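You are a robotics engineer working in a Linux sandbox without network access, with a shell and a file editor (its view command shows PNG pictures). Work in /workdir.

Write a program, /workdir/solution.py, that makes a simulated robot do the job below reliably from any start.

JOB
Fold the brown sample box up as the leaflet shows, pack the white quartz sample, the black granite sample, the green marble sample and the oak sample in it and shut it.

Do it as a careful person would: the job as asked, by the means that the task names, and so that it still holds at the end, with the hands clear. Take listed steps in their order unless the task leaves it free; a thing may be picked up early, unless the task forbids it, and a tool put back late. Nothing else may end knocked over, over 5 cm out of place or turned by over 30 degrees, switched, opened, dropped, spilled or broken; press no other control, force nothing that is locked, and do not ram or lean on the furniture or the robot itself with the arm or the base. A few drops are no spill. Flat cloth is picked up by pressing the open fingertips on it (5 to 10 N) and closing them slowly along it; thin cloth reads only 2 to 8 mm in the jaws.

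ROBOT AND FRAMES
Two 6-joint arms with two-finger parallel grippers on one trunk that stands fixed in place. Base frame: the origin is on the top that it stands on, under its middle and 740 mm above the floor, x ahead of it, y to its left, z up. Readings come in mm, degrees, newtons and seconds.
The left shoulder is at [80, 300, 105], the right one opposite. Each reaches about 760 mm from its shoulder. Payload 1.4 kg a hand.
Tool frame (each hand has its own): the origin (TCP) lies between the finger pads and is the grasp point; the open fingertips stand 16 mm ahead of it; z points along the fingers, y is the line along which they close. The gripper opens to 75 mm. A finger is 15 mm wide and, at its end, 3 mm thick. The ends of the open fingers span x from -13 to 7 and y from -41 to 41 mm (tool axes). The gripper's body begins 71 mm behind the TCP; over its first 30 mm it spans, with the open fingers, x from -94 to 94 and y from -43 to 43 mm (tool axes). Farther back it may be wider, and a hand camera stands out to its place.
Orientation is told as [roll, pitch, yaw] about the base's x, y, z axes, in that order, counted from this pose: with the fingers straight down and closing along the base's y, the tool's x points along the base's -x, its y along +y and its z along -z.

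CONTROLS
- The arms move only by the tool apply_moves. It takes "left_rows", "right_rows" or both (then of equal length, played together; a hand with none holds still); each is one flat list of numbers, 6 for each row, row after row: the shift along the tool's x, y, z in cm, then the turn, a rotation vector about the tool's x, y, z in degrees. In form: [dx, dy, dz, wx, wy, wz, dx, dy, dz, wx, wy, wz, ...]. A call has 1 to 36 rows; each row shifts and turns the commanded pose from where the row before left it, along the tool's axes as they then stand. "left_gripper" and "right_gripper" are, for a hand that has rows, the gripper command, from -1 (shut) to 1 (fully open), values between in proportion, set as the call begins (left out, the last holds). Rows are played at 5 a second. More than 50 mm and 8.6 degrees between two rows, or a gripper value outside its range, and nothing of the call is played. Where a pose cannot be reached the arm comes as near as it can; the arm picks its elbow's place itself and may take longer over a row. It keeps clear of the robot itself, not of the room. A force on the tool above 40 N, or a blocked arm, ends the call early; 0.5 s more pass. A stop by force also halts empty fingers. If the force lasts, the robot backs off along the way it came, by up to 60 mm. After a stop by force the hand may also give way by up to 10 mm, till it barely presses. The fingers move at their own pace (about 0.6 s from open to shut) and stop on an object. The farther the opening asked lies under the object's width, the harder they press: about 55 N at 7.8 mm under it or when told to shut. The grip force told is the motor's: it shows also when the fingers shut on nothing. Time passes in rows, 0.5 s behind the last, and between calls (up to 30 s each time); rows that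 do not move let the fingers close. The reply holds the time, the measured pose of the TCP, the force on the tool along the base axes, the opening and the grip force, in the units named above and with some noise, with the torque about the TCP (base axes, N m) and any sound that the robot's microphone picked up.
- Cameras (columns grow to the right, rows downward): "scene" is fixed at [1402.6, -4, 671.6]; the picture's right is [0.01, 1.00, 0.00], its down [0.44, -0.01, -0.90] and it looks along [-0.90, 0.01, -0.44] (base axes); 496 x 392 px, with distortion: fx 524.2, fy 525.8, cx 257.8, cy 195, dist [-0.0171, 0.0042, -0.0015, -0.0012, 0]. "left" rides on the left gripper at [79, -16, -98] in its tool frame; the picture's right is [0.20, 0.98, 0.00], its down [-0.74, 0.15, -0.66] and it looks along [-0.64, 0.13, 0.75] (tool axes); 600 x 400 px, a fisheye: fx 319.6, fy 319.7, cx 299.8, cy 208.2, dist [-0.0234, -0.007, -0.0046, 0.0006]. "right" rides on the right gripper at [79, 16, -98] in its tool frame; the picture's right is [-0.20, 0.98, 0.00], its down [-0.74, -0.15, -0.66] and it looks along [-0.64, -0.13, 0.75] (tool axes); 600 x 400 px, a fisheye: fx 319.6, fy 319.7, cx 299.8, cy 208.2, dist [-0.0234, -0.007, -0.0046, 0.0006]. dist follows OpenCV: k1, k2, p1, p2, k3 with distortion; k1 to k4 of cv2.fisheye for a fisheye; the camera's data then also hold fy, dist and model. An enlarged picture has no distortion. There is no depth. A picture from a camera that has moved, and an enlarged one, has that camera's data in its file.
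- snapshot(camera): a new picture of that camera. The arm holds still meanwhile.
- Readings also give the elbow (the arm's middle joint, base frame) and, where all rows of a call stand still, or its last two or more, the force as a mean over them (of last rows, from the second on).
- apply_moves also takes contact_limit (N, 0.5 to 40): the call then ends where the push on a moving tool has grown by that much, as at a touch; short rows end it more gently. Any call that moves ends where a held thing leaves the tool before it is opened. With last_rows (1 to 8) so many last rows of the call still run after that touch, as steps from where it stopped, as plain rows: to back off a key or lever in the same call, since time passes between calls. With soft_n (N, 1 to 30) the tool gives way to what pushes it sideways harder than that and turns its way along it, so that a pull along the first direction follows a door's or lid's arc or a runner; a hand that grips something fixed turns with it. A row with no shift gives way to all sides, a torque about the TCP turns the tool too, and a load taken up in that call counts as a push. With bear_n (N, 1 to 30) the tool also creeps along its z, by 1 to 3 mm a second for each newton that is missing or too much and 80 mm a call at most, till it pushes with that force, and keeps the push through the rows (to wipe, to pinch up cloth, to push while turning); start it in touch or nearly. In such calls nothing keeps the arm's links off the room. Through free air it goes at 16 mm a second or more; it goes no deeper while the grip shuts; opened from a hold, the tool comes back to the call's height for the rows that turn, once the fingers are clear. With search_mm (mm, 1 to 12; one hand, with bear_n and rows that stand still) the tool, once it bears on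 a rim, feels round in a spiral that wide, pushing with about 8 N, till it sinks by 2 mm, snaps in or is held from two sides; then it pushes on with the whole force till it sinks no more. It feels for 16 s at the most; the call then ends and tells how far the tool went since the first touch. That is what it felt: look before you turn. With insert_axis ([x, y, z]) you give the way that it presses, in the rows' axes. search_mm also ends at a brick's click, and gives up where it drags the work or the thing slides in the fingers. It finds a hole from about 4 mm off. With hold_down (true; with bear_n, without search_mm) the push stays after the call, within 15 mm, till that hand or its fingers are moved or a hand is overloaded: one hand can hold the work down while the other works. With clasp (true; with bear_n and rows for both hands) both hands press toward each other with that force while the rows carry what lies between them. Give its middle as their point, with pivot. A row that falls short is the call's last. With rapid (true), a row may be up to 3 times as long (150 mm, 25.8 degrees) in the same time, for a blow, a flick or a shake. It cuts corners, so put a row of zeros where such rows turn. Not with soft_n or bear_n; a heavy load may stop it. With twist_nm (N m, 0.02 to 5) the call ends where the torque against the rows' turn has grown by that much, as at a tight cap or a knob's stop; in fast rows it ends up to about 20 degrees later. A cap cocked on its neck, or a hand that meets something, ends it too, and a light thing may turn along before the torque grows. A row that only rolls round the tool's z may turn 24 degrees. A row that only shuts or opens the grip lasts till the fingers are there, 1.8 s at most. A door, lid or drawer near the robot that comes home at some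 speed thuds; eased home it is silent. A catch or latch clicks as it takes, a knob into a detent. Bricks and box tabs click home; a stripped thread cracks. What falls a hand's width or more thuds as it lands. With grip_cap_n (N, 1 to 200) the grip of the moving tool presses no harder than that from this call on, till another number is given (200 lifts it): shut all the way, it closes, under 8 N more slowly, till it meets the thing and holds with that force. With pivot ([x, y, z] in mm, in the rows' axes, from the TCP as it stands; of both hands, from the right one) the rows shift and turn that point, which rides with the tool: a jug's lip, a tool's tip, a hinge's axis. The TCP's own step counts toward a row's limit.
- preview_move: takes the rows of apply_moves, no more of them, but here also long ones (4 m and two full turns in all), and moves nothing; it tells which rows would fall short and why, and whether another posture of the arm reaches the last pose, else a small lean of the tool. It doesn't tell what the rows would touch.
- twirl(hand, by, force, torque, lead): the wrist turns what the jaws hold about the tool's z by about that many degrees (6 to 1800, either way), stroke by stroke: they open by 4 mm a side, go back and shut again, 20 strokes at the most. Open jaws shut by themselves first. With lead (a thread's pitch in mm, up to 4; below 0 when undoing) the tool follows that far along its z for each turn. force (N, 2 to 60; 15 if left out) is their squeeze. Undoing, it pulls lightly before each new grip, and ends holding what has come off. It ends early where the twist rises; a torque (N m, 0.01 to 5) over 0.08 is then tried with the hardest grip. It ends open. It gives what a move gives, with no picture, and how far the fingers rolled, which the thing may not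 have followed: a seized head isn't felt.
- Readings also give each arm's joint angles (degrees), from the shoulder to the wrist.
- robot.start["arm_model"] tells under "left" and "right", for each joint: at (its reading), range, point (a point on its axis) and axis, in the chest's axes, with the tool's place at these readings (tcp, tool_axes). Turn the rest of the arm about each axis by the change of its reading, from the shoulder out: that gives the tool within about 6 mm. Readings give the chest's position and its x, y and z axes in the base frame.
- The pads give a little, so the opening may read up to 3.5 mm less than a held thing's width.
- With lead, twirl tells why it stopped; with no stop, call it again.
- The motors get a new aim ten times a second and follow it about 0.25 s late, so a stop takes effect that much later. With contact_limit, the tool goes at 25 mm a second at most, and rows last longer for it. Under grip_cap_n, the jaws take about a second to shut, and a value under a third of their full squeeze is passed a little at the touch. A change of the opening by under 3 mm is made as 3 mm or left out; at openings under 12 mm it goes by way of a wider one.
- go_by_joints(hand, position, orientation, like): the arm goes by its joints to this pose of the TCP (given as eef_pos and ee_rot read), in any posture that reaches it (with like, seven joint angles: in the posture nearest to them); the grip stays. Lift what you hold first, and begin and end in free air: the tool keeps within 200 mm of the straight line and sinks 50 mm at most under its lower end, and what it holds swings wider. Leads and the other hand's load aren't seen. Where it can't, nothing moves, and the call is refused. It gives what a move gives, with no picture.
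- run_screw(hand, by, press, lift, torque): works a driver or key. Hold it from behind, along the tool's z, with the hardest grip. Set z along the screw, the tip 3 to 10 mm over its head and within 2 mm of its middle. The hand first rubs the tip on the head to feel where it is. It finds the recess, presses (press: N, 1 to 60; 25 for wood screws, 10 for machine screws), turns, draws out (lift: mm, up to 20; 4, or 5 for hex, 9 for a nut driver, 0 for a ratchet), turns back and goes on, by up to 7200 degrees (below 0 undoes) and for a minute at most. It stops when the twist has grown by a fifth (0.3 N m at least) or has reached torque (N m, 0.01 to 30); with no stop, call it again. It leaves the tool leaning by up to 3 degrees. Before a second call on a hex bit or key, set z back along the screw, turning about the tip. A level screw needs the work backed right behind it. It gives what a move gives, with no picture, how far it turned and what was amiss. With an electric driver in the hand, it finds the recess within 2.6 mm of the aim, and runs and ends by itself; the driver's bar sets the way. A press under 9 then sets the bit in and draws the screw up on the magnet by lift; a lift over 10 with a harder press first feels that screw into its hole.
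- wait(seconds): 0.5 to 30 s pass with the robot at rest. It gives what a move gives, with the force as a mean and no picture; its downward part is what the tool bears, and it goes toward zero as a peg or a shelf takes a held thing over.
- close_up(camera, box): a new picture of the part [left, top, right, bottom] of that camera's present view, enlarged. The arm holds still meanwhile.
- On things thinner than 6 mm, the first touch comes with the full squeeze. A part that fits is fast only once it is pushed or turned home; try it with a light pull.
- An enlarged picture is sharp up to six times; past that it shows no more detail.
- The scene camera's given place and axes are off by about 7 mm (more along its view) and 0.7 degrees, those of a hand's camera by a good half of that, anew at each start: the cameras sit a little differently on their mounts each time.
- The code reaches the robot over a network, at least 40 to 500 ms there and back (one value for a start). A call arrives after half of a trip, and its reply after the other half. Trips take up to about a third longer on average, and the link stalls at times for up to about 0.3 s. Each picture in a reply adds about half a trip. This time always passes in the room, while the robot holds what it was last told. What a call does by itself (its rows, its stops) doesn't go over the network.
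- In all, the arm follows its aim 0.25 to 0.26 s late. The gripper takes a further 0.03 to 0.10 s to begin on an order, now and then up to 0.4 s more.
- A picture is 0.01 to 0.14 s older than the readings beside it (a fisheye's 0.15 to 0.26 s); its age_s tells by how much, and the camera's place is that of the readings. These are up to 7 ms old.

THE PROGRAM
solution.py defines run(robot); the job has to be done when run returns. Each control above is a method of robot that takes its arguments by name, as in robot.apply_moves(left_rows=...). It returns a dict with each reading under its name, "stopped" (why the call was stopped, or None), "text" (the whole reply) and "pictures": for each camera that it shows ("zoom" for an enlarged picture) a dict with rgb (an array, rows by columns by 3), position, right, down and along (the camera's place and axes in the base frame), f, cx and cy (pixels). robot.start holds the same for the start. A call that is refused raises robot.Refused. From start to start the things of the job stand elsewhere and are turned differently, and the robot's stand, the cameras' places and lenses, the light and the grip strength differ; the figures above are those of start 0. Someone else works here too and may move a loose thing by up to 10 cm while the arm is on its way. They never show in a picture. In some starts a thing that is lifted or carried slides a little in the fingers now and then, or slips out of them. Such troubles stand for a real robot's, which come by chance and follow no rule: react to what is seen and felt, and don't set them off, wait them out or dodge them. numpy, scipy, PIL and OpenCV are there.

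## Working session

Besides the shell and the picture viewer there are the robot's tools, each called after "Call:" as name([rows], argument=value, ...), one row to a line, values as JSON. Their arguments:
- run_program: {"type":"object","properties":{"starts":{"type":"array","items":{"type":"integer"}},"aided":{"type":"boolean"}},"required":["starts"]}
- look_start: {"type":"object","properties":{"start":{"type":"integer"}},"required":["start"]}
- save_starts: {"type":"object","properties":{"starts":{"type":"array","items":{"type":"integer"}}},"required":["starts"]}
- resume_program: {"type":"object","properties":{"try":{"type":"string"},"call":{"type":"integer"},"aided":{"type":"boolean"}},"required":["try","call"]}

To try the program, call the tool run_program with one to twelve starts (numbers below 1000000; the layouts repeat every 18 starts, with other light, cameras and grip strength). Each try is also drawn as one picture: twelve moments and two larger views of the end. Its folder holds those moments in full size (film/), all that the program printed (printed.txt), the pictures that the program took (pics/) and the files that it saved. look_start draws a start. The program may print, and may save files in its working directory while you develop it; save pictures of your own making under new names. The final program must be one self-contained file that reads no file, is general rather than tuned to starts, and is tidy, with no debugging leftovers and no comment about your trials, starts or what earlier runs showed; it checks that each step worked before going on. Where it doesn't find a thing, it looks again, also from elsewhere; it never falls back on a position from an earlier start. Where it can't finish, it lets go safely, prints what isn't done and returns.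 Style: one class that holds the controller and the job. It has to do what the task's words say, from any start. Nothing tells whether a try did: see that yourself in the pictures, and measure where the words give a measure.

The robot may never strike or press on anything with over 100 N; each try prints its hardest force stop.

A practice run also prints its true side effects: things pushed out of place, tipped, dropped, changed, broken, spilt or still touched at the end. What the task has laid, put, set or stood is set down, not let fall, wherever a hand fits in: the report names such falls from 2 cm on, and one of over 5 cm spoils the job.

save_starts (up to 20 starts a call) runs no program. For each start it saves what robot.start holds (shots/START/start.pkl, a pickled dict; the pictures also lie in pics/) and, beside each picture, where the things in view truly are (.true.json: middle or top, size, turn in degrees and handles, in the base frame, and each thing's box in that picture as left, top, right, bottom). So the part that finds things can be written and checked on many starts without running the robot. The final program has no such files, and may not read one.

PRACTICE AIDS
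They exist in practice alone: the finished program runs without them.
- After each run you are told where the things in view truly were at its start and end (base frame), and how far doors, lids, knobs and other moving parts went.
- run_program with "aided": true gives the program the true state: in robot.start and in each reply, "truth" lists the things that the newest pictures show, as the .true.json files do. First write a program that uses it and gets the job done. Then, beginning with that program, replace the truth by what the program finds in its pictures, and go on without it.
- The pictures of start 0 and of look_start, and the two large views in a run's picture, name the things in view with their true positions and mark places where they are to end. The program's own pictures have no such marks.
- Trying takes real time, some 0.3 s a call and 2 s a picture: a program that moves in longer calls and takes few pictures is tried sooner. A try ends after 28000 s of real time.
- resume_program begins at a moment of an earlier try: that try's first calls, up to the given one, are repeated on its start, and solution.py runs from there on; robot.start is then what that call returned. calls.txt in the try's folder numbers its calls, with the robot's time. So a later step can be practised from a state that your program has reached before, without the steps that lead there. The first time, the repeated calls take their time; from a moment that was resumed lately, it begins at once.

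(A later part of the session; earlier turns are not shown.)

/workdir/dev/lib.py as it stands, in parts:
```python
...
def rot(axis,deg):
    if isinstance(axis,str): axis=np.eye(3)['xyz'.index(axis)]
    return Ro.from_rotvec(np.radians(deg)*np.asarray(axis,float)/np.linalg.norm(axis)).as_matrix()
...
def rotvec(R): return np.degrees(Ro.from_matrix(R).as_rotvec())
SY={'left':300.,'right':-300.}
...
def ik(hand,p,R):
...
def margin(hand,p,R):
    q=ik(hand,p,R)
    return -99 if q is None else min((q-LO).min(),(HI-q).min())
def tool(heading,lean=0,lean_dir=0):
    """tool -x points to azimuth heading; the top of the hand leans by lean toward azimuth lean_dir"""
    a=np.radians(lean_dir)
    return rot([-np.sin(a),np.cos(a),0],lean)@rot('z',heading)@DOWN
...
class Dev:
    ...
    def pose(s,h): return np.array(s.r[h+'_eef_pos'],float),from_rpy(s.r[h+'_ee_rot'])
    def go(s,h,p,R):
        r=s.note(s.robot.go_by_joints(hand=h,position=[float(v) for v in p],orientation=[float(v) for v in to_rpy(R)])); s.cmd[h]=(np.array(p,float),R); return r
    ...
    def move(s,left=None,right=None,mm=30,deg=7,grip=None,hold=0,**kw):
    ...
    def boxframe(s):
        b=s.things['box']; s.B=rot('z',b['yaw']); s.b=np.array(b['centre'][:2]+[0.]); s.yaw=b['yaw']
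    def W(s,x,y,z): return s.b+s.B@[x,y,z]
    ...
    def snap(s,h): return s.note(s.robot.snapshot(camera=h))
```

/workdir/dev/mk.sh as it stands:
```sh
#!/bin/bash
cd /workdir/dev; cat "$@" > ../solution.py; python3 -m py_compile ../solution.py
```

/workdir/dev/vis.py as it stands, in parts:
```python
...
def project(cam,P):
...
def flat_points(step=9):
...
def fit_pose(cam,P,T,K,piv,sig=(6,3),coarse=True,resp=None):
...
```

View /workdir/pics/tmp.png

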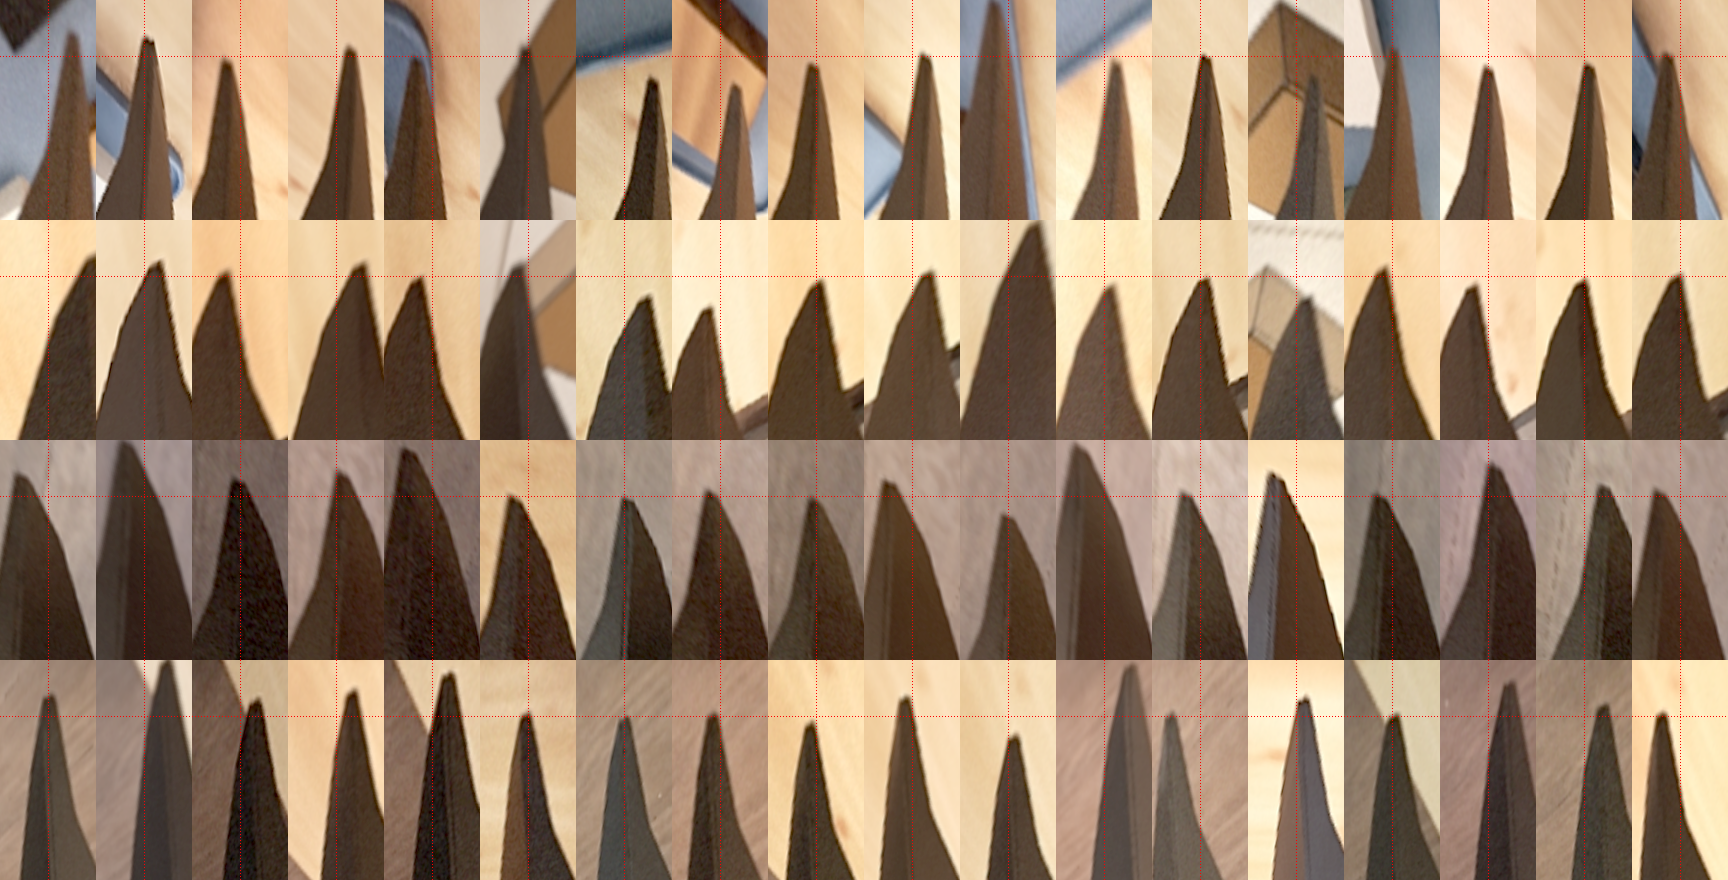

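```bash
cd /workdir/dev; cat >> vis.py <<'E'
def warp(cam,P,img=None):
    uv=project(cam,P).astype(np.float32)
    return cv2.remap(cam['rgb'] if img is None else img,uv[...,0],uv[...,1],cv2.INTER_LINEAR)
def mount_shift(cam,p,R,opening):
    """shift (tool axes) of the camera's place that puts the fingertips where the picture shows them"""
    tips=[];seen=[]
    for sy in (-1,1):
        y0=sy*(opening/2+1.5); zs=np.arange(-20,42,.25); ys=np.arange(-18,18,.25)+y0
        Z,Y=np.meshgrid(zs,ys,indexing='ij'); Q=np.stack([0*Y+6,Y,Z],-1)@R.T+p
        g=cv2.GaussianBlur(warp(cam,Q).astype(np.float32).mean(-1),(0,0),1)
        lo,hi=np.percentile(g[:20],8),np.median(g[-40:])
        if hi<1.7*lo: return None
        n,lab=cv2.connectedComponents((g<(lo+hi)/2).astype(np.uint8)); m=lab==np.bincount(lab[:5][lab[:5]>0]).argmax()
        top=np.nonzero(m.sum(1)>=6)[0].max()
        if top>len(zs)-8 or m[top-12].sum()>40: return None
        tips.append(np.array([6,y0,16])@R.T+p); seen.append(project(cam,np.array([6,ys[m[top-5]].mean(),zs[top]])@R.T+p))
    res=lambda s:np.r_[(project(dict(cam,position=cam['position']+R@s),np.array(tips))-seen).ravel()/.6,s/3]
    return least_squares(res,np.zeros(3)).x
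E
cat > e4.py <<'E'
def run(robot):
    d=Dev(robot); d.boxframe()
    L,Rr='left','right'
    d.go(Rr,[330,-300,120],tool(0)); d.go(L,[330,300,120],tool(0))
    rec=[]; rs=np.random.RandomState(1)
    for h in (L,Rr):
        n=0
        while n<14:
            R=tool(rs.uniform(-180,180),rs.uniform(0,35),rs.uniform(-180,180)); p=d.W(rs.uniform(-100,100),rs.uniform(-120,120),rs.uniform(60,100))
            if margin(h,p,R)<6 or np.linalg.norm(p[:2])<200: continue
            al=R@[-.64,0,.75]; c=p+R@[79,0,-98]; hit=(c-al*c[2]/al[2]-d.b)@d.B
            if al[2]>-.6 or abs(hit[0])>90 or not -130<hit[1]<200: continue
            try: d.go(h,p,R)
            except robot.Refused as e: print(e); continue
            d.move(**{h:d.cmd[h]})
            r=d.snap(h); rec.append((h,dict(r['pictures'][h]),d.pose(h),d.cmd[h],d.r[h+'_joint angles'],d.r[h+'_opening'])); n+=1
        d.go(h,[330,SY[h],120],tool(0))
    pickle.dump((rec,d.b,d.yaw),open('rec.pkl','wb'))
E
./mk.sh lib.py vis.py e4.py
cat > t_arm.py <<'E'
exec(open('lib.py').read()); exec(open('vis.py').read())
import sys,glob
for run in sys.argv[1:]:
  rec,b,yaw=pickle.load(open(glob.glob('/workdir/runs/'+run+'/rec.pkl')[0],'rb'))
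  B=rot('z',yaw); P,T,K,I=flat_points(); Pw=P@B.T+b; Tw=T@B.T; out=[]
  for hand in SY:
    sh=[mount_shift(cam,*pose,op) for h,cam,pose,cmd,q,op in rec if h==hand]; print(hand,sum(x is None for x in sh)); sh=np.array([x for x in sh if x is not None]); print(np.median(sh,0),sh.std(0)); sh=np.median(sh,0)
    for h,cam,(p,R),cmd,q,op in rec:
        if h!=hand: continue
        cam=dict(cam,position=cam['position']+R@sh)
        x,sc,fr=fit_pose(cam,Pw,Tw,K,p); pt=p+x[:3]; Rt=Ro.from_rotvec(np.radians(x[3:])).as_matrix()@R
        print(x,round(sc),round(fr,2),'q',ik(h,p,R).round(),'dq',ik(h,pt,Rt)-ik(h,p,R),'q-cmd',ik(h,p,R)-ik(h,*cmd))
        out.append((h,p,R,pt,Rt,sc,cmd))
  pickle.dump(out,open(f'arm_{run}.pkl','wb'))
E
```

```text
(no output)
```

Call:
run_program(starts=[1])

```text
start 1: the program crashed; ended at 0 s after 0 calls; force stops 0; side effects: none; picture: runs/008_start1/film.png
truly, at the start (base frame, mm): brown sample box middle [280.0, -74.0, 2.0], turned 75.0 degrees; white quartz sample middle [493.0, 182.0, 14.0], turned -52.0 degrees; brown sample box inside top [279.0, -74.0, 3.0], turned 75.0 degrees; black granite sample middle [474.0, 59.0, 14.0], turned -52.0 degrees; green marble sample middle [546.0, 123.0, 14.0], turned -44.0 degrees; oak sample middle [421.0, 118.0, 14.0], turned -51.0 degrees; brown sample box left front ear middle [353.0, -198.0, 2.0], turned to -0.0 degrees (shut 90.0, open 0.0); brown sample box inner wall middle [430.0, -114.0, 2.0], turned to 0.0 degrees (shut 90.0, open 0.0); brown sample box left side middle [254.0, -172.0, 2.0], turned to -0.0 degrees (shut 90.0, open 0.0); brown sample box wall top middle [404.0, -107.0, 2.0], turned to -0.0 degrees (shut 90.0, open 0.0); blue sample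 tray middle [484.0, 120.0, 6.0], turned -48.0 degrees; brown sample box front wall middle [378.0, -100.0, 2.0], turned to -0.0 degrees (shut 90.0, open 0.0); red t-shirt middle [184.0, 496.0, 34.0], its own corners (two of the hem, then the upper outer ends) [[221.0, 501.0, 1.0], [173.0, 468.0, 1.0], [140.0, 406.0, 1.0], [189.0, 562.0, 1.0]], the middle of its top edge [157.0, 474.0, 60.0], 17% lying open; brown sample box left back ear middle [158.0, -146.0, 2.0], turned to 0.0 degrees (shut 90.0, open 0.0); brown sample box right side middle [306.0, 23.0, 2.0], turned to -0.0 degrees (shut 90.0, open 0.0); brown sample box right front ear middle [405.0, -4.0, 2.0], turned to -0.0 degrees (shut 90.0, open 0.0)
truly, at the end (base frame, mm): brown sample box middle [280.0, -74.0, 2.0], turned 75.0 degrees; white quartz sample middle [493.0, 182.0, 14.0], turned -52.0 degrees; brown sample box inside top [279.0, -74.0, 3.0], turned 75.0 degrees; black granite sample middle [474.0, 59.0, 14.0], turned -52.0 degrees; green marble sample middle [546.0, 123.0, 14.0], turned -44.0 degrees; oak sample middle [421.0, 118.0, 14.0], turned -51.0 degrees; brown sample box left front ear middle [353.0, -198.0, 2.0], turned to -0.0 degrees (shut 90.0, open 0.0); brown sample box inner wall middle [430.0, -114.0, 2.0], turned to 0.0 degrees (shut 90.0, open 0.0); brown sample box left side middle [254.0, -172.0, 2.0], turned to -0.0 degrees (shut 90.0, open 0.0); brown sample box wall top middle [404.0, -107.0, 2.0], turned to -0.0 degrees (shut 90.0, open 0.0); blue sample tray middle [484.0, 120.0, 6.0], turned -48.0 degrees; brown sample box front wall middle [378.0, -100.0, 2.0], turned to -0.0 degrees (shut 90.0, open 0.0); red t-shirt middle [184.0, 496.0, 34.0], its own corners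 (two of the hem, then the upper outer ends) [[221.0, 501.0, 1.0], [173.0, 468.0, 1.0], [140.0, 406.0, 1.0], [189.0, 562.0, 1.0]], the middle of its top edge [157.0, 474.0, 60.0], 17% lying open; brown sample box left back ear middle [158.0, -146.0, 2.0], turned to 0.0 degrees (shut 90.0, open 0.0); brown sample box right side middle [306.0, 23.0, 2.0], turned to -0.0 degrees (shut 90.0, open 0.0); brown sample box right front ear middle [405.0, -4.0, 2.0], turned to -0.0 degrees (shut 90.0, open 0.0)
truly, parts that move: brown sample box left front ear turns from 90 (shut) to 0 (open) degrees: -0 at the start, -0 to -0 on the way, -0 at the end; brown sample box inner wall turns from 90 (shut) to 0 (open) degrees: 0 at the start, 0 to 0 on the way, 0 at the end; brown sample box left side turns from 90 (shut) to 0 (open) degrees: -0 at the start, -0 to -0 on the way, -0 at the end; brown sample box wall top turns from 90 (shut) to 0 (open) degrees: -0 at the start, -0 to -0 on the way, -0 at the end; brown sample box front wall turns from 90 (shut) to 0 (open) degrees: -0 at the start, -0 to -0 on the way, -0 at the end; brown sample box left back ear turns from 90 (shut) to 0 (open) degrees: 0 at the start, 0 to 0 on the way, 0 at the end; brown sample box right side turns from 90 (shut) to 0 (open) degrees: -0 at the start, -0 to -0 on the way, -0 at the end; brown sample box right front ear turns from 90 (shut) to 0 (open) degrees: -0 at the start, -0 to -0 on the way, -0 at the end
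Traceback (most recent call last):
  File "solution.py", line 197, in run
    d=Dev(robot); d.boxframe()
                  ~~~~~~~~~~^^
  File "solution.py", line 82, in boxframe
    b=s.things['box']; s.B=rot('z',b['yaw']); s.b=np.array(b['centre'][:2]+[0.]); s.yaw=b['yaw']
      ~~~~~~~~^^^^^^^
KeyError: 'box'
```

Call:
run_program(starts=[1,11], aided=true)

```text
start 1: the program ran to its end; ended at 88 s after 88 calls; force stops 0; side effects: none; picture: runs/009_start1/film.png
truly, at the start (base frame, mm): brown sample box middle [280.0, -74.0, 2.0], turned 75.0 degrees; white quartz sample middle [493.0, 182.0, 14.0], turned -52.0 degrees; brown sample box inside top [279.0, -74.0, 3.0], turned 75.0 degrees; black granite sample middle [474.0, 59.0, 14.0], turned -52.0 degrees; green marble sample middle [546.0, 123.0, 14.0], turned -44.0 degrees; oak sample middle [421.0, 118.0, 14.0], turned -51.0 degrees; brown sample box left front ear middle [353.0, -198.0, 2.0], turned to -0.0 degrees (shut 90.0, open 0.0); brown sample box inner wall middle [430.0, -114.0, 2.0], turned to 0.0 degrees (shut 90.0, open 0.0); brown sample box left side middle [254.0, -172.0, 2.0], turned to -0.0 degrees (shut 90.0, open 0.0); brown sample box wall top middle [404.0, -107.0, 2.0], turned to -0.0 degrees (shut 90.0, open 0.0); blue sample tray middle [484.0, 120.0, 6.0], turned -48.0 degrees; brown sample box front wall middle [378.0, -100.0, 2.0], turned to -0.0 degrees (shut 90.0, open 0.0); red t-shirt middle [184.0, 496.0, 34.0], its own corners (two of the hem, then the upper outer ends) [[221.0, 501.0, 1.0], [173.0, 468.0, 1.0], [140.0, 406.0, 1.0], [189.0, 562.0, 1.0]], the middle of its top edge [157.0, 474.0, 60.0], 17% lying open; brown sample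 box left back ear middle [158.0, -146.0, 2.0], turned to 0.0 degrees (shut 90.0, open 0.0); brown sample box right side middle [306.0, 23.0, 2.0], turned to -0.0 degrees (shut 90.0, open 0.0); brown sample box right front ear middle [405.0, -4.0, 2.0], turned to -0.0 degrees (shut 90.0, open 0.0)
truly, at the end (base frame, mm): brown sample box middle [280.0, -74.0, 2.0], turned 75.0 degrees; white quartz sample middle [493.0, 182.0, 14.0], turned -52.0 degrees; brown sample box inside top [279.0, -74.0, 3.0], turned 75.0 degrees; black granite sample middle [474.0, 59.0, 14.0], turned -52.0 degrees; green marble sample middle [546.0, 123.0, 14.0], turned -44.0 degrees; oak sample middle [421.0, 118.0, 14.0], turned -51.0 degrees; brown sample box left front ear middle [353.0, -198.0, 2.0], turned to -0.0 degrees (shut 90.0, open 0.0); brown sample box left side middle [254.0, -172.0, 2.0], turned to -0.0 degrees (shut 90.0, open 0.0); brown sample box front wall middle [378.0, -100.0, 2.0], turned to -0.0 degrees (shut 90.0, open 0.0); brown sample box wall top middle [404.0, -107.0, 2.0], turned to -0.0 degrees (shut 90.0, open 0.0); brown sample box inner wall middle [430.0, -114.0, 2.0], turned to 0.0 degrees (shut 90.0, open 0.0); red t-shirt middle [184.0, 496.0, 34.0], its own corners (two of the hem, then the upper outer ends) [[221.0, 501.0, 1.0], [173.0, 468.0, 1.0], [140.0, 406.0, 1.0], [189.0, 562.0, 1.0]], the middle of its top edge [157.0, 474.0, 60.0], 17% lying open; brown sample box left back ear middle [158.0, -146.0, 2.0], turned to 0.0 degrees (shut 90.0, open 0.0); blue sample tray middle [484.0, 120.0, 6.0], turned -48.0 degrees; brown sample box right side middle [306.0, 23.0, 2.0], turned to -0.0 degrees (shut 90.0, open 0.0); brown sample box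 right back ear middle [209.0, 48.0, 2.0], turned to 0.0 degrees (shut 90.0, open 0.0)
truly, parts that move: brown sample box left front ear turns from 90 (shut) to 0 (open) degrees: -0 at the start, -0 to -0 on the way, -0 at the end; brown sample box inner wall turns from 90 (shut) to 0 (open) degrees: 0 at the start, 0 to 0 on the way, 0 at the end; brown sample box left side turns from 90 (shut) to 0 (open) degrees: -0 at the start, -0 to -0 on the way, -0 at the end; brown sample box wall top turns from 90 (shut) to 0 (open) degrees: -0 at the start, -0 to -0 on the way, -0 at the end; brown sample box front wall turns from 90 (shut) to 0 (open) degrees: -0 at the start, -0 to -0 on the way, -0 at the end; brown sample box left back ear turns from 90 (shut) to 0 (open) degrees: 0 at the start, 0 to 0 on the way, 0 at the end; brown sample box right side turns from 90 (shut) to 0 (open) degrees: -0 at the start, -0 to -0 on the way, -0 at the end; brown sample box right front ear turns from 90 (shut) to 0 (open) degrees: -0 at the start, -0 to -0 on the way, -0 at the end

start 11: the program ran to its end; ended at 69 s after 91 calls; force stops 1, the hardest at 40 N; side effects: none; picture: runs/009_start11/film.png
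truly, at the start (base frame, mm): brown sample box middle [172.0, -108.0, 2.0], turned 32.0 degrees; white quartz sample middle [316.0, 215.0, 14.0], turned 17.0 degrees; brown sample box inside top [171.0, -106.0, 3.0], turned 32.0 degrees; black granite sample middle [425.0, 155.0, 14.0], turned 17.0 degrees; green marble sample middle [390.0, 244.0, 14.0], turned 25.0 degrees; oak sample middle [350.0, 126.0, 14.0], turned 18.0 degrees; blue sample tray middle [370.0, 185.0, 6.0], turned 21.0 degrees; brown sample box inner wall middle [255.0, -239.0, 2.0], turned to 0.0 degrees (shut 90.0, open 0.0); brown sample box wall top middle [241.0, -216.0, 2.0], turned to -0.0 degrees (shut 90.0, open 0.0); brown sample box right front ear middle [312.0, -140.0, 2.0], turned to -0.0 degrees (shut 90.0, open 0.0); brown sample box front wall middle [226.0, -193.0, 2.0], turned to -0.0 degrees (shut 90.0, open 0.0); brown sample box left front ear middle [142.0, -248.0, 2.0], turned to -0.0 degrees (shut 90.0, open 0.0); brown sample box right side middle [257.0, -54.0, 2.0], turned to -0.0 degrees (shut 90.0, open 0.0); brown sample box right lid wing middle [141.0, 109.0, 2.0], turned to 0.0 degrees (shut 90.0, open 0.0); brown sample box right back ear middle [203.0, 31.0, 2.0], turned to 0.0 degrees (shut 90.0, open 0.0); red t-shirt middle [149.0, 531.0, 34.0], its own corners (two of the hem, then the upper outer ends) [[186.0, 537.0, 1.0], [137.0, 503.0, 1.0], [105.0, 442.0, 1.0], [154.0, 598.0, 1.0]], the middle of its top edge [121.0, 509.0, 60.0], 17% lying open
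truly, at the end (base frame, mm): brown sample box middle [168.0, -125.0, 2.0], turned 31.0 degrees; white quartz sample middle [316.0, 215.0, 14.0], turned 17.0 degrees; brown sample box inside top [167.0, -124.0, 3.0], turned 31.0 degrees; black granite sample middle [425.0, 155.0, 14.0], turned 17.0 degrees; green marble sample middle [390.0, 244.0, 14.0], turned 25.0 degrees; oak sample middle [350.0, 126.0, 14.0], turned 18.0 degrees; brown sample box inner wall middle [248.0, -258.0, 2.0], turned to -0.0 degrees (shut 90.0, open 0.0); brown sample box wall top middle [234.0, -235.0, 2.0], turned to -0.0 degrees (shut 90.0, open 0.0); blue sample tray middle [370.0, 185.0, 6.0], turned 21.0 degrees; brown sample box right front ear middle [307.0, -161.0, 2.0], turned to 0.0 degrees (shut 90.0, open 0.0); brown sample box front wall middle [220.0, -212.0, 2.0], turned to 0.0 degrees (shut 90.0, open 0.0); brown sample box left front ear middle [135.0, -265.0, 2.0], turned to 0.4 degrees (shut 90.0, open 0.0); brown sample box right side middle [254.0, -73.0, 2.0], turned to 1.0 degrees (shut 90.0, open 0.0); brown sample box left side middle [82.0, -178.0, 2.0], turned to 0.2 degrees (shut 90.0, open 0.0); brown sample box right lid wing middle [141.0, 92.0, 2.0], turned to 0.0 degrees (shut 90.0, open 0.0); brown sample box right back ear middle [201.0, 12.0, 2.0], turned to 0.9 degrees (shut 90.0, open 0.0)
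truly, parts that move: brown sample box inner wall turns from 90 (shut) to 0 (open) degrees: 0 at the start, 0 to 0 on the way, -0 at the end; brown sample box wall top turns from 90 (shut) to 0 (open) degrees: -0 at the start, -0 to -0 on the way, -0 at the end; brown sample box right front ear turns from 90 (shut) to 0 (open) degrees: -0 at the start, -0 to -0 on the way, 0 at the end; brown sample box front wall turns from 90 (shut) to 0 (open) degrees: -0 at the start, -0 to -0 on the way, 0 at the end; brown sample box left front ear turns from 90 (shut) to 0 (open) degrees: -0 at the start, -0 to 0.4 on the way, 0.4 at the end; brown sample box right side turns from 90 (shut) to 0 (open) degrees: -0 at the start, -0 to 1 on the way, 1 at the end; brown sample box right lid wing turns from 90 (shut) to 0 (open) degrees: 0 at the start, 0 to 0 on the way, 0 at the end; brown sample box right back ear turns from 90 (shut) to 0 (open) degrees: 0 at the start, 0 to 0.9 on the way, 0.9 at the end
it found no way there; nothing moved
STOPPED stopped (left hand): the force on the tool passed its limit at 40 N (the readings are from after the stop); the commanded pose is now the measured one
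it found no way there; nothing moved
it found no way there; nothing moved
```

```bash
cd /workdir/dev; python3 t_arm.py 009_start1 009_start11
```

```text
left 1
[ 0.1 -1.8 -1. ] [0.5 0.3 0.2]
[-6.5 -8.8  0.5 -0.  -1.9 -1.1] 72 0.4 q [-69.  35.  76.  62.  30.  39.] dq [-1.8  0.6 -0.3 -0.7  1.8 -0.5] q-cmd [-0.4 -0.3  0.1 -0.1 -0.1  0. ]
[-0.9 -6.9  0.5  0.3 -2.  -1.2] 102 0.43 q [-51.  27.  79.  67.  -2.  78.] dq [-1.4 -0.   0.3 -1.2  1.8  0. ] q-cmd [ 0.1  0.1 -0.1 -0.2  0.  -0.1]
[-5.5 -7.4  0.2 -0.4 -1.8 -1.3] 73 0.38 q [-75.  24.  90.  58.  12.  71.] dq [-1.7  0.3  0.1 -1.2  1.7 -0.2] q-cmd [-0.2  0.5 -0.3 -0.1 -0.2  0.1]
[-4.4 -7.1 -1.2 -0.6 -2.  -1.3] 66 0.42 q [-79.  32.  74.  74.   1.  93.] dq [-1.5  0.4  0.1 -1.3  1.9 -0.2] q-cmd [-0.1 -0.5  0.7 -0.4  0.3 -0.3]
[-2.2 -4.3 -3.4 -0.4 -2.5 -1.3] 80 0.43 q [-66.  35.  69.  75.   0. -88.] dq [-1.3 -0.4  1.1 -2.   2.1 -0. ] q-cmd [-0.2 -0.2  0.   0.2  0.2 -0.1]
[-4.4 -6.6 -0.6 -0.6 -2.1 -1.2] 79 0.42 q [-64.  29.  84.  71.   2. 100.] dq [-1.7 -0.6  1.3 -2.1  1.6 -0.5] q-cmd [-0.1  0.1  0.2  0.1 -0.   0. ]
[-3.5 -7.5  1.5  0.2 -1.8 -1.1] 90 0.44 q [-57.  30.  81.  55.  14.  54.] dq [-1.5  0.   0.2 -1.   1.7  0.1] q-cmd [-0.  -0.2  0.3 -0.3 -0.3  0.1]
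[ 1.  -2.4 -6.8 -0.4 -2.6 -1.1] 75 0.45 q [-41.  39.  69.  80. -33.   6.] dq [-0.8 -1.   2.1 -3.2  1.5  0.2] q-cmd [ 0.  -0.   0.   0.1 -0.   0.2]
[-2.3 -8.5 -2.9 -0.6 -2.  -1.7] 77 0.41 q [-69.  42.  60.  80.   3.  19.] dq [-1.4  0.3  0.1 -1.7  1.6  0.2] q-cmd [-0.2 -0.1 -0.  -0.2  0.1 -0.1]
[-3.2 -3.3 -1.9 -0.  -2.9 -1.1] 92 0.41 q [ -61.   14.   98.   57.   -2. -108.] dq [-1.7 -0.7  1.2 -1.9  2.6 -0.1] q-cmd [-0.2  0.2  0.1 -0.2  0.3 -0.1]
[-4.7 -7.6 -1.7 -0.9 -1.5 -1.3] 71 0.42 q [-85.  37.  70.  75.  26.  37.] dq [-1.3  0.4  0.1 -1.5  1.5 -0.1] q-cmd [-0.1 -0.3  0.4 -0.2 -0.   0.1]
[-4.5 -8.9 -1.9 -0.8 -1.8 -1.3] 89 0.41 q [-77.  29.  81.  77.  14.  73.] dq [-1.6  0.4  0.1 -1.6  1.5 -0.5] q-cmd [ 0.   0.5 -0.3  0.1  0.3 -0.2]
[-3.3 -7.2  1.4 -0.3 -2.3 -1. ] 107 0.47 q [-65.   2. 113.  46.  11.  49.] dq [-2.1 -0.   0.4 -1.5  2.2 -0.4] q-cmd [-0.   0.4 -0.2  0.1  0.   0. ]
[-2.6 -4.4 -1.9  0.1 -2.3 -1.1] 69 0.45 q [-57.  38.  63.  69.   5. -69.] dq [-1.3 -0.6  1.5 -2.   2.   0.1] q-cmd [-0.1 -0.3  0.1  0.1  0.3 -0.1]
right 0
[-7.5 -1.4  0.6] [0.4 0.6 0.2]
[-1.3  5.1 -1.5  0.7 -2.7 -2.3] 75 0.38 q [57. 19. 91. 68.  8. 83.] dq [ 1.5 -1.7  2.3 -3.  -2.1  3.7] q-cmd [ 0.1 -0.  -0.1 -0.  -0.   0. ]
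[-2.5  3.3  3.9  0.1 -1.7 -1.8] 60 0.39 q [  42.   -4.  123.   53.   -1. -110.] dq [ 1.8 -0.8  0.3 -0.7 -1.6  3.4] q-cmd [ 0.1  0.2 -0.2  0.1  0.2 -0.1]
[-1.2  7.3 -1.3  1.6 -3.  -2.1] 64 0.39 q [ 54.  10. 109.  69. -12.  17.] dq [ 1.4 -1.1  1.  -2.  -1.1  3.7] q-cmd [-0.  -0.2  0.2 -0.1  0.1  0.2]
[-4.6  6.9  1.8  0.9 -2.2 -2. ] 72 0.4 q [ 45.   4. 112.  57.  -9. -48.] dq [ 2.1 -1.   0.8 -1.4 -1.5  4. ] q-cmd [ 0.2  0.3  0.  -0.1 -0.1  0.1]
[-4.9  5.9  0.   1.5 -2.1 -2.4] 58 0.37 q [ 66.  11. 107.  59.  -4. -32.] dq [ 1.7 -0.8  0.9 -2.  -1.5  4. ] q-cmd [ 0.  -0.2  0.2 -0.1 -0.2 -0.2]
[-5.3  8.6 -2.3  1.4 -2.6 -1.9] 75 0.36 q [ 65.  17.  99.  72.  -5. -24.] dq [ 1.9 -0.4  0.7 -2.2 -1.3  4.1] q-cmd [ 0.  -0.3  0.1  0.   0.3 -0.1]
[-2.   3.2  0.1 -0.3 -1.8 -1.9] 84 0.37 q [ 32.  19.  88.  75.   6. -89.] dq [ 1.2 -1.1  1.6 -2.1 -1.2  3.2] q-cmd [-0.  -0.1  0.1 -0.  -0.2  0.2]
[ 1.3  3.3 -1.4  0.2 -2.6 -2.1] 69 0.38 q [ 38.  -3. 123.  60.   9.  35.] dq [ 1.1 -1.9  1.5 -2.2 -1.5  3.2] q-cmd [-0.1  0.3 -0.3  0.1 -0.1 -0.1]
[-3.6  8.3 -1.   1.5 -2.5 -2.1] 100 0.42 q [ 63.  -6. 121.  67.  -6. -17.] dq [ 2.3 -0.5  0.4 -1.8 -1.5  4.5] q-cmd [ 0.1  0.1  0.3 -0.1  0.1  0.1]
[-1.8  6.7 -2.8  0.3 -2.7 -2.2] 75 0.4 q [ 51.  15. 101.  69.  10.  10.] dq [ 1.6 -1.2  1.5 -2.8 -1.7  3.9] q-cmd [ 0.1 -0.1  0.   0.1  0.  -0.1]
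[ 0.7  0.8  0.5 -0.7 -1.5 -2.7] 55 0.37 q [ 22.   4. 117.  47.  20.  79.] dq [ 0.9 -2.   1.8 -2.  -2.1  3.4] q-cmd [ 0.   0.2  0.  -0.2 -0.1 -0.1]
[-5.9  6.9 -0.6  1.4 -3.  -2.3] 57 0.35 q [ 65.  18. 101.  73.  -9. -70.] dq [ 2.1 -0.3  0.6 -1.9 -1.3  4.8] q-cmd [ 0.  -0.2  0.2 -0.1  0.1  0.3]
[-2.7  5.8  2.6 -0.4 -2.  -2.1] 88 0.4 q [ 38.   1. 110.  69.  -0. -83.] dq [ 2.2 -0.5  0.2 -0.9 -1.6  4.2] q-cmd [-0.1  0.3 -0.1 -0.  -0.1 -0.2]
[ 0.3  4.7 -0.7  0.8 -2.7 -2.6] 60 0.41 q [48. 30. 72. 76. -4. 56.] dq [ 0.9 -1.7  2.5 -2.8 -1.6  3.5] q-cmd [-0.1 -0.3  0.2 -0.   0.1 -0.1]
left 1
[ 1.3 -1.6 -0.2] [4.1 3.5 5. ]
[-2.  -3.9 -5.5  0.3 -1.9 -1.1] 52 0.36 q [-83.  48.  53.  80.  30.  23.] dq [-0.9  0.6  1.  -1.6  1.9  0.1] q-cmd [-0.2 -0.  -0.4  0.3 -0.3 -0.1]
[ 1.4 -1.4 -4.9  1.  -1.5 -0.2] 78 0.37 q [-66.  40.  59.  74.  -1.  63.] dq [-0.6  0.8  0.1 -0.6  1.8 -0.2] q-cmd [ 0.4  0.1  0.  -0.  -0.1 -0.2]
[-0.2 -2.9 -5.4  1.  -1.8 -0.8] 82 0.35 q [-76.  33.  77.  74.   1.  88.] dq [-0.9  1.3 -0.4 -0.3  2.  -0.3] q-cmd [-0.1  0.5 -0.5  0.4 -0.3  0. ]
[-2.3 -3.4 -5.2  0.7 -1.6 -1. ] 39 0.34 q [-74.  46.  54.  71.  18.  38.] dq [-1.   0.5  0.8 -1.2  1.7  0.3] q-cmd [-0.1 -0.4  0.3 -0.2 -0.2  0.1]
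[ 1.2 -0.9 -9.2  1.1 -2.2  0.1] 53 0.35 q [-51.  36.  74.  71. -34.  -7.] dq [-0.7 -0.2  1.4 -2.3  2.4 -1. ] q-cmd [ 0.2  0.4 -0.5  0.2  0.   0. ]
[ 0.1 -1.7 -2.6  0.8 -1.8 -0.7] 73 0.34 q [-73.  10. 104.  48.  13.  42.] dq [-0.9  0.5  0.5 -0.9  1.9  0.3] q-cmd [ 0.   0.5 -0.5  0.  -0.  -0.3]
[ 1.5  0.2 -8.7  1.2 -2.9  0. ] 78 0.4 q [-74.  32.  73.  67.   7. -86.] dq [-1.1  0.6  0.8 -0.9  3.2 -0.6] q-cmd [ 0.2 -0.5  0.6 -0.4  0.   0.1]
[ 0.9 -0.7 -8.4  1.6 -2.5  0.2] 52 0.33 q [-52.  38.  72.  70. -32. -29.] dq [-0.8 -0.1  0.8 -1.5  3.  -1.1] q-cmd [ 0.2 -0.2 -0.2  0.3  0.2 -0. ]
[-0.8  0.1 -7.1  1.3 -1.3 -0.2] 51 0.31 q [-84.  26.  90.  40.  16.  95.] dq [-0.6  1.2  0.1 -0.1  1.5  0.3] q-cmd [-0.   0.4 -0.2  0.2  0.  -0.3]
[  0.   -0.8 -10.3   2.   -2.3  -0.4] 77 0.37 q [ -56.   45.   63.   69.  -24. -104.] dq [-0.9  0.9 -0.6 -0.1  3.  -0.4] q-cmd [-0.  -0.2  0.  -0.   0.1  0.1]
[ 0.5 -0.7 -7.4  1.6 -2.6  0.5] 52 0.34 q [-59.  25.  89.  52. -20. -23.] dq [-1.2  0.2  0.6 -1.1  3.3 -1. ] q-cmd [ 0.2  0.3 -0.1  0.1 -0.3  0. ]
[-2.9 -3.  -4.7  1.  -2.1 -0.4] 77 0.35 q [-78.  21.  88.  64.   7.  76.] dq [-1.5  1.2  0.  -0.5  2.4 -0.9] q-cmd [ 0.   0.1  0.3 -0.2  0.   0.1]
[-0.5 -4.3 -4.1  0.4 -2.  -0.5] 73 0.34 q [-85.  34.  84.  81.  29.  84.] dq [-0.8  1.6 -0.5 -0.3  1.8 -1.1] q-cmd [ 0.1  0.   0.1 -0.1 -0.1 -0. ]
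[ 4.1 16.9 -5.   0.6 -2.7  0.8] 46 0.32 q [-77.  30.  88.  60.  15.  -2.] dq [ 0.1 -2.7  5.8 -2.9  2.8 -0.7] q-cmd [ -9.1   1.6  -7.1  37.8  22.3 106.3]
right 0
[-9.8 -2.7  5.4] [0.4 0.4 0.5]
[ 3.7 22.  -2.2  1.4  0.1  0.4] 64 0.33 q [ 53.   6. 117.  73.   2. -20.] dq [ 1.7  3.3 -3.8 -0.6  1.2  1. ] q-cmd [-0.2  0.1 -0.1 -0.4  0.1  0.1]
[-0.5 21.2 -2.9  0.6  1.5  1.1] 48 0.36 q [ 78.  -7. 122.  65. -17. -83.] dq [ 0.2  3.9 -3.5 -1.   1.6 -0.9] q-cmd [ 0.   0.1 -0.1 -0.1 -0.   0.1]
[ 5.1 17.3 -0.1  1.5 -0.9  1.3] 48 0.37 q [ 13. -21. 136.  60.  27.  27.] dq [ 4.1  1.4 -0.4 -3.7  0.8  3.2] q-cmd [ 0.1  0.3 -0.2  0.1 -0.3 -0.1]
[ 0.7 20.7 -1.9  1.9  0.2  0.2] 64 0.37 q [ 42.   6. 110.  69.  -7. -94.] dq [ 2.   2.1 -2.4 -0.7  1.7  1.7] q-cmd [ 0.  -0.2  0.3 -0.2 -0.1  0.1]
[ 1.2 19.3 -1.3  1.2  1.1  1. ] 39 0.37 q [ 70. -18. 136.  57. -11. -61.] dq [ 0.4  3.4 -2.5 -1.8  1.5 -0.4] q-cmd [-0.2  0.2 -0.1 -0.   0.4 -0.2]
[ 4.4 16.5  1.4  2.6 -0.7  0.9] 28 0.31 q [ 11.   6. 119.  58.  22.  48.] dq [ 2.   1.  -0.7 -1.9  2.4  1.1] q-cmd [ 0.1 -0.4  0.5 -0.3 -0.1  0.2]
[-0.9 21.2 -1.3  0.9  0.2  0.8] 42 0.35 q [ 67.  21.  90.  71.   4. -44.] dq [ 1.2  3.6 -4.9  0.6  0.6  0.4] q-cmd [ 0.1 -0.2  0.  -0.1 -0.   0.1]
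[-0.8 19.8 -0.1  0.8  0.7  0.9] 51 0.41 q [  67.    7.  103.   64.    7. -104.] dq [ 0.9  3.4 -4.   0.1  1.   0.1] q-cmd [-0.2  0.2 -0.1  0.1 -0.  -0.1]
[ 1.6 21.3 -1.   1.4  0.   0.5] 51 0.35 q [ 47.   1. 110.  72.   2. -33.] dq [ 2.2  2.7 -2.8 -1.   1.   1.6] q-cmd [ 0.   0.2  0.  -0.1 -0.  -0.2]
[ 2.4 19.3  1.3  0.9  0.4  0.7] 42 0.37 q [ 41.  -8. 120.  69.   2.  91.] dq [ 2.4  3.1 -2.8 -0.7  0.9  1.7] q-cmd [ 0.1  0.2 -0.1  0.1 -0.  -0.1]
[ 2.5 19.9  1.1  0.8  0.3  0.5] 56 0.41 q [ 47.  -5. 121.  69.   1. 112.] dq [ 2.2  3.3 -3.2 -0.5  0.9  1.5] q-cmd [-0.1 -0.1 -0.1  0.1  0.1  0.1]
[ 5.7 22.3 -1.9  1.6 -0.5  0.8] 61 0.35 q [ 33. -16. 130.  73.   3. -29.] dq [ 3.8  2.8 -2.  -2.2  1.4  2.9] q-cmd [-0.  -0.   0.  -0.1 -0.1 -0.1]
[ 2.  20.9 -1.   1.3 -0.1  0.7] 56 0.43 q [ 50.   9. 108.  76. -10.  46.] dq [ 2.   2.8 -3.5 -0.3  1.   1.1] q-cmd [-0.1 -0.4  0.4 -0.3  0.2 -0.3]
[ 2.7 19.9  0.   1.   0.4  0.8] 76 0.41 q [ 59. -14. 129.  62.   9. -32.] dq [ 1.5  3.6 -2.8 -1.6  0.8  0.8] q-cmd [-0.1  0.2 -0.2  0.  -0.2  0.3]
```

```bash
cd /workdir/dev
cat >> lib.py <<'E'
def fk(hand,q):
    th,q2,q3,q4,q5,q6=np.radians(q); er=np.array([np.cos(th),np.sin(th),0]); et=np.array([-er[1],er[0],0]); ez=np.array([0,0,1.])
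    u=lambda a:np.sin(a)*er+np.cos(a)*ez
    ph=q2+q3+q4
    W=np.array([60,SY[hand],105])+20*er+264*u(q2)+252.24*u(q2+q3-np.arctan2(60,245))+74*u(ph)
    z=np.cos(q5)*u(ph)+np.sin(q5)*et; x0=u(ph+np.pi/2); x=np.cos(q6)*x0+np.sin(q6)*np.cross(z,x0)
    R=np.stack([x,np.cross(z,x),z],1)
    return W+R@[44,0,166.3],R
E
cat > t_arm2.py <<'E'
exec(open('lib.py').read()); exec(open('vis.py').read())
np.set_printoptions(precision=2)
def tq(q):
    a=np.radians(q); ph=a[1]+a[2]+a[3]
    t5=np.sin(a[4])*-np.cos(ph)*0.7*0.09*9.8
    t4=np.sin(ph)*(0.074+0.09*np.cos(a[4]))*1.0*9.8
    t3=t4+np.sin(a[1]+a[2]-.24)*.252*1.9*9.8
    t2=t3+np.sin(a[1])*.264*3.1*9.8
    return np.array([0,t2,t3,t4,t5,0])
sets=[]
for run,h,sl in (('009_start1','left',slice(0,14)),('009_start1','right',slice(0,14)),('009_start11','left',slice(0,13)),('009_start11','right',slice(0,14))):
    sets.append([o for o in pickle.load(open(f'arm_{run}.pkl','rb')) if o[0]==h][sl])
def res(x,sag):
    out=[]
    for k,S in enumerate(sets):
        y=x[12*k:12*k+12]
        for h,p,R,pt,Rt,sc,cmd in S:
            q=ik(h,p,R); pm,Rm=fk(h,q+y[:6]+sag*np.r_[0,x[48:52],0]*tq(q)); Z=rot('z',y[11]); pm=Z@(pm-[250,-80,0])+[250,-80,0]+[y[9],y[10],0]+Rm@y[6:9]; Rm=Z@Rm
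            out+=[*(pm-pt),*(rotvec(Rm@Rt.T)*3)]
    return np.array(out)
pri=np.r_[np.tile([3]*6+[2]*3+[.5,.5,.4],4),[3]*4]; pri[45:48]=30
for sag in (0,1):
    x=least_squares(lambda x:np.r_[res(x,sag),x/pri],np.zeros(52)).x
    r=res(x,sag).reshape(-1,6); print(sag,r.std(0)/[1,1,1,3,3,3]); print(x[:48].reshape(4,12),x[48:])
print(fk('left',ik('left',np.array([300,100,50.]),tool(20,10,50)))[0])
E
python3 t_arm2.py
```

```text
0 [0.89 0.91 0.97 0.35 0.38 0.33]
[[-1.32 -0.09  1.26 -2.41  1.68  0.72 -1.37  0.36 -2.79 -0.27  0.23  0.61]
 [ 1.55 -0.76  1.5  -2.66 -1.5   2.91 -1.78 -0.29 -3.08 -1.08 -0.82 -0.83]
 [-0.76  0.75  0.65 -1.11  2.08  0.26 -1.01 -0.59 -1.29 -0.09 -0.03  0.43]
 [ 0.4  -0.07  0.72 -1.45  1.13 -0.43 -0.96 -0.09 -2.71  3.98 15.3  -0.03]] [0. 0. 0. 0.]
1 [0.89 0.89 0.93 0.36 0.32 0.32]
[[-1.35 -0.59  1.   -2.09  1.75  0.65 -1.38  0.28 -1.03 -0.21  0.14  0.58]
 [ 1.54 -1.14  1.29 -2.33 -1.48  2.95 -1.74 -0.21 -1.69 -0.98 -0.74 -0.77]
 [-0.77  0.18  0.45 -0.83  2.08  0.27 -1.06 -0.6   0.44 -0.03 -0.17  0.45]
 [ 0.42 -0.41  0.53 -1.05  1.16 -0.46 -0.95 -0.16 -1.38  4.35 15.42 -0.08]] [ 0.05 -0.    0.58 -1.12]
[300. 100.  50.]
```

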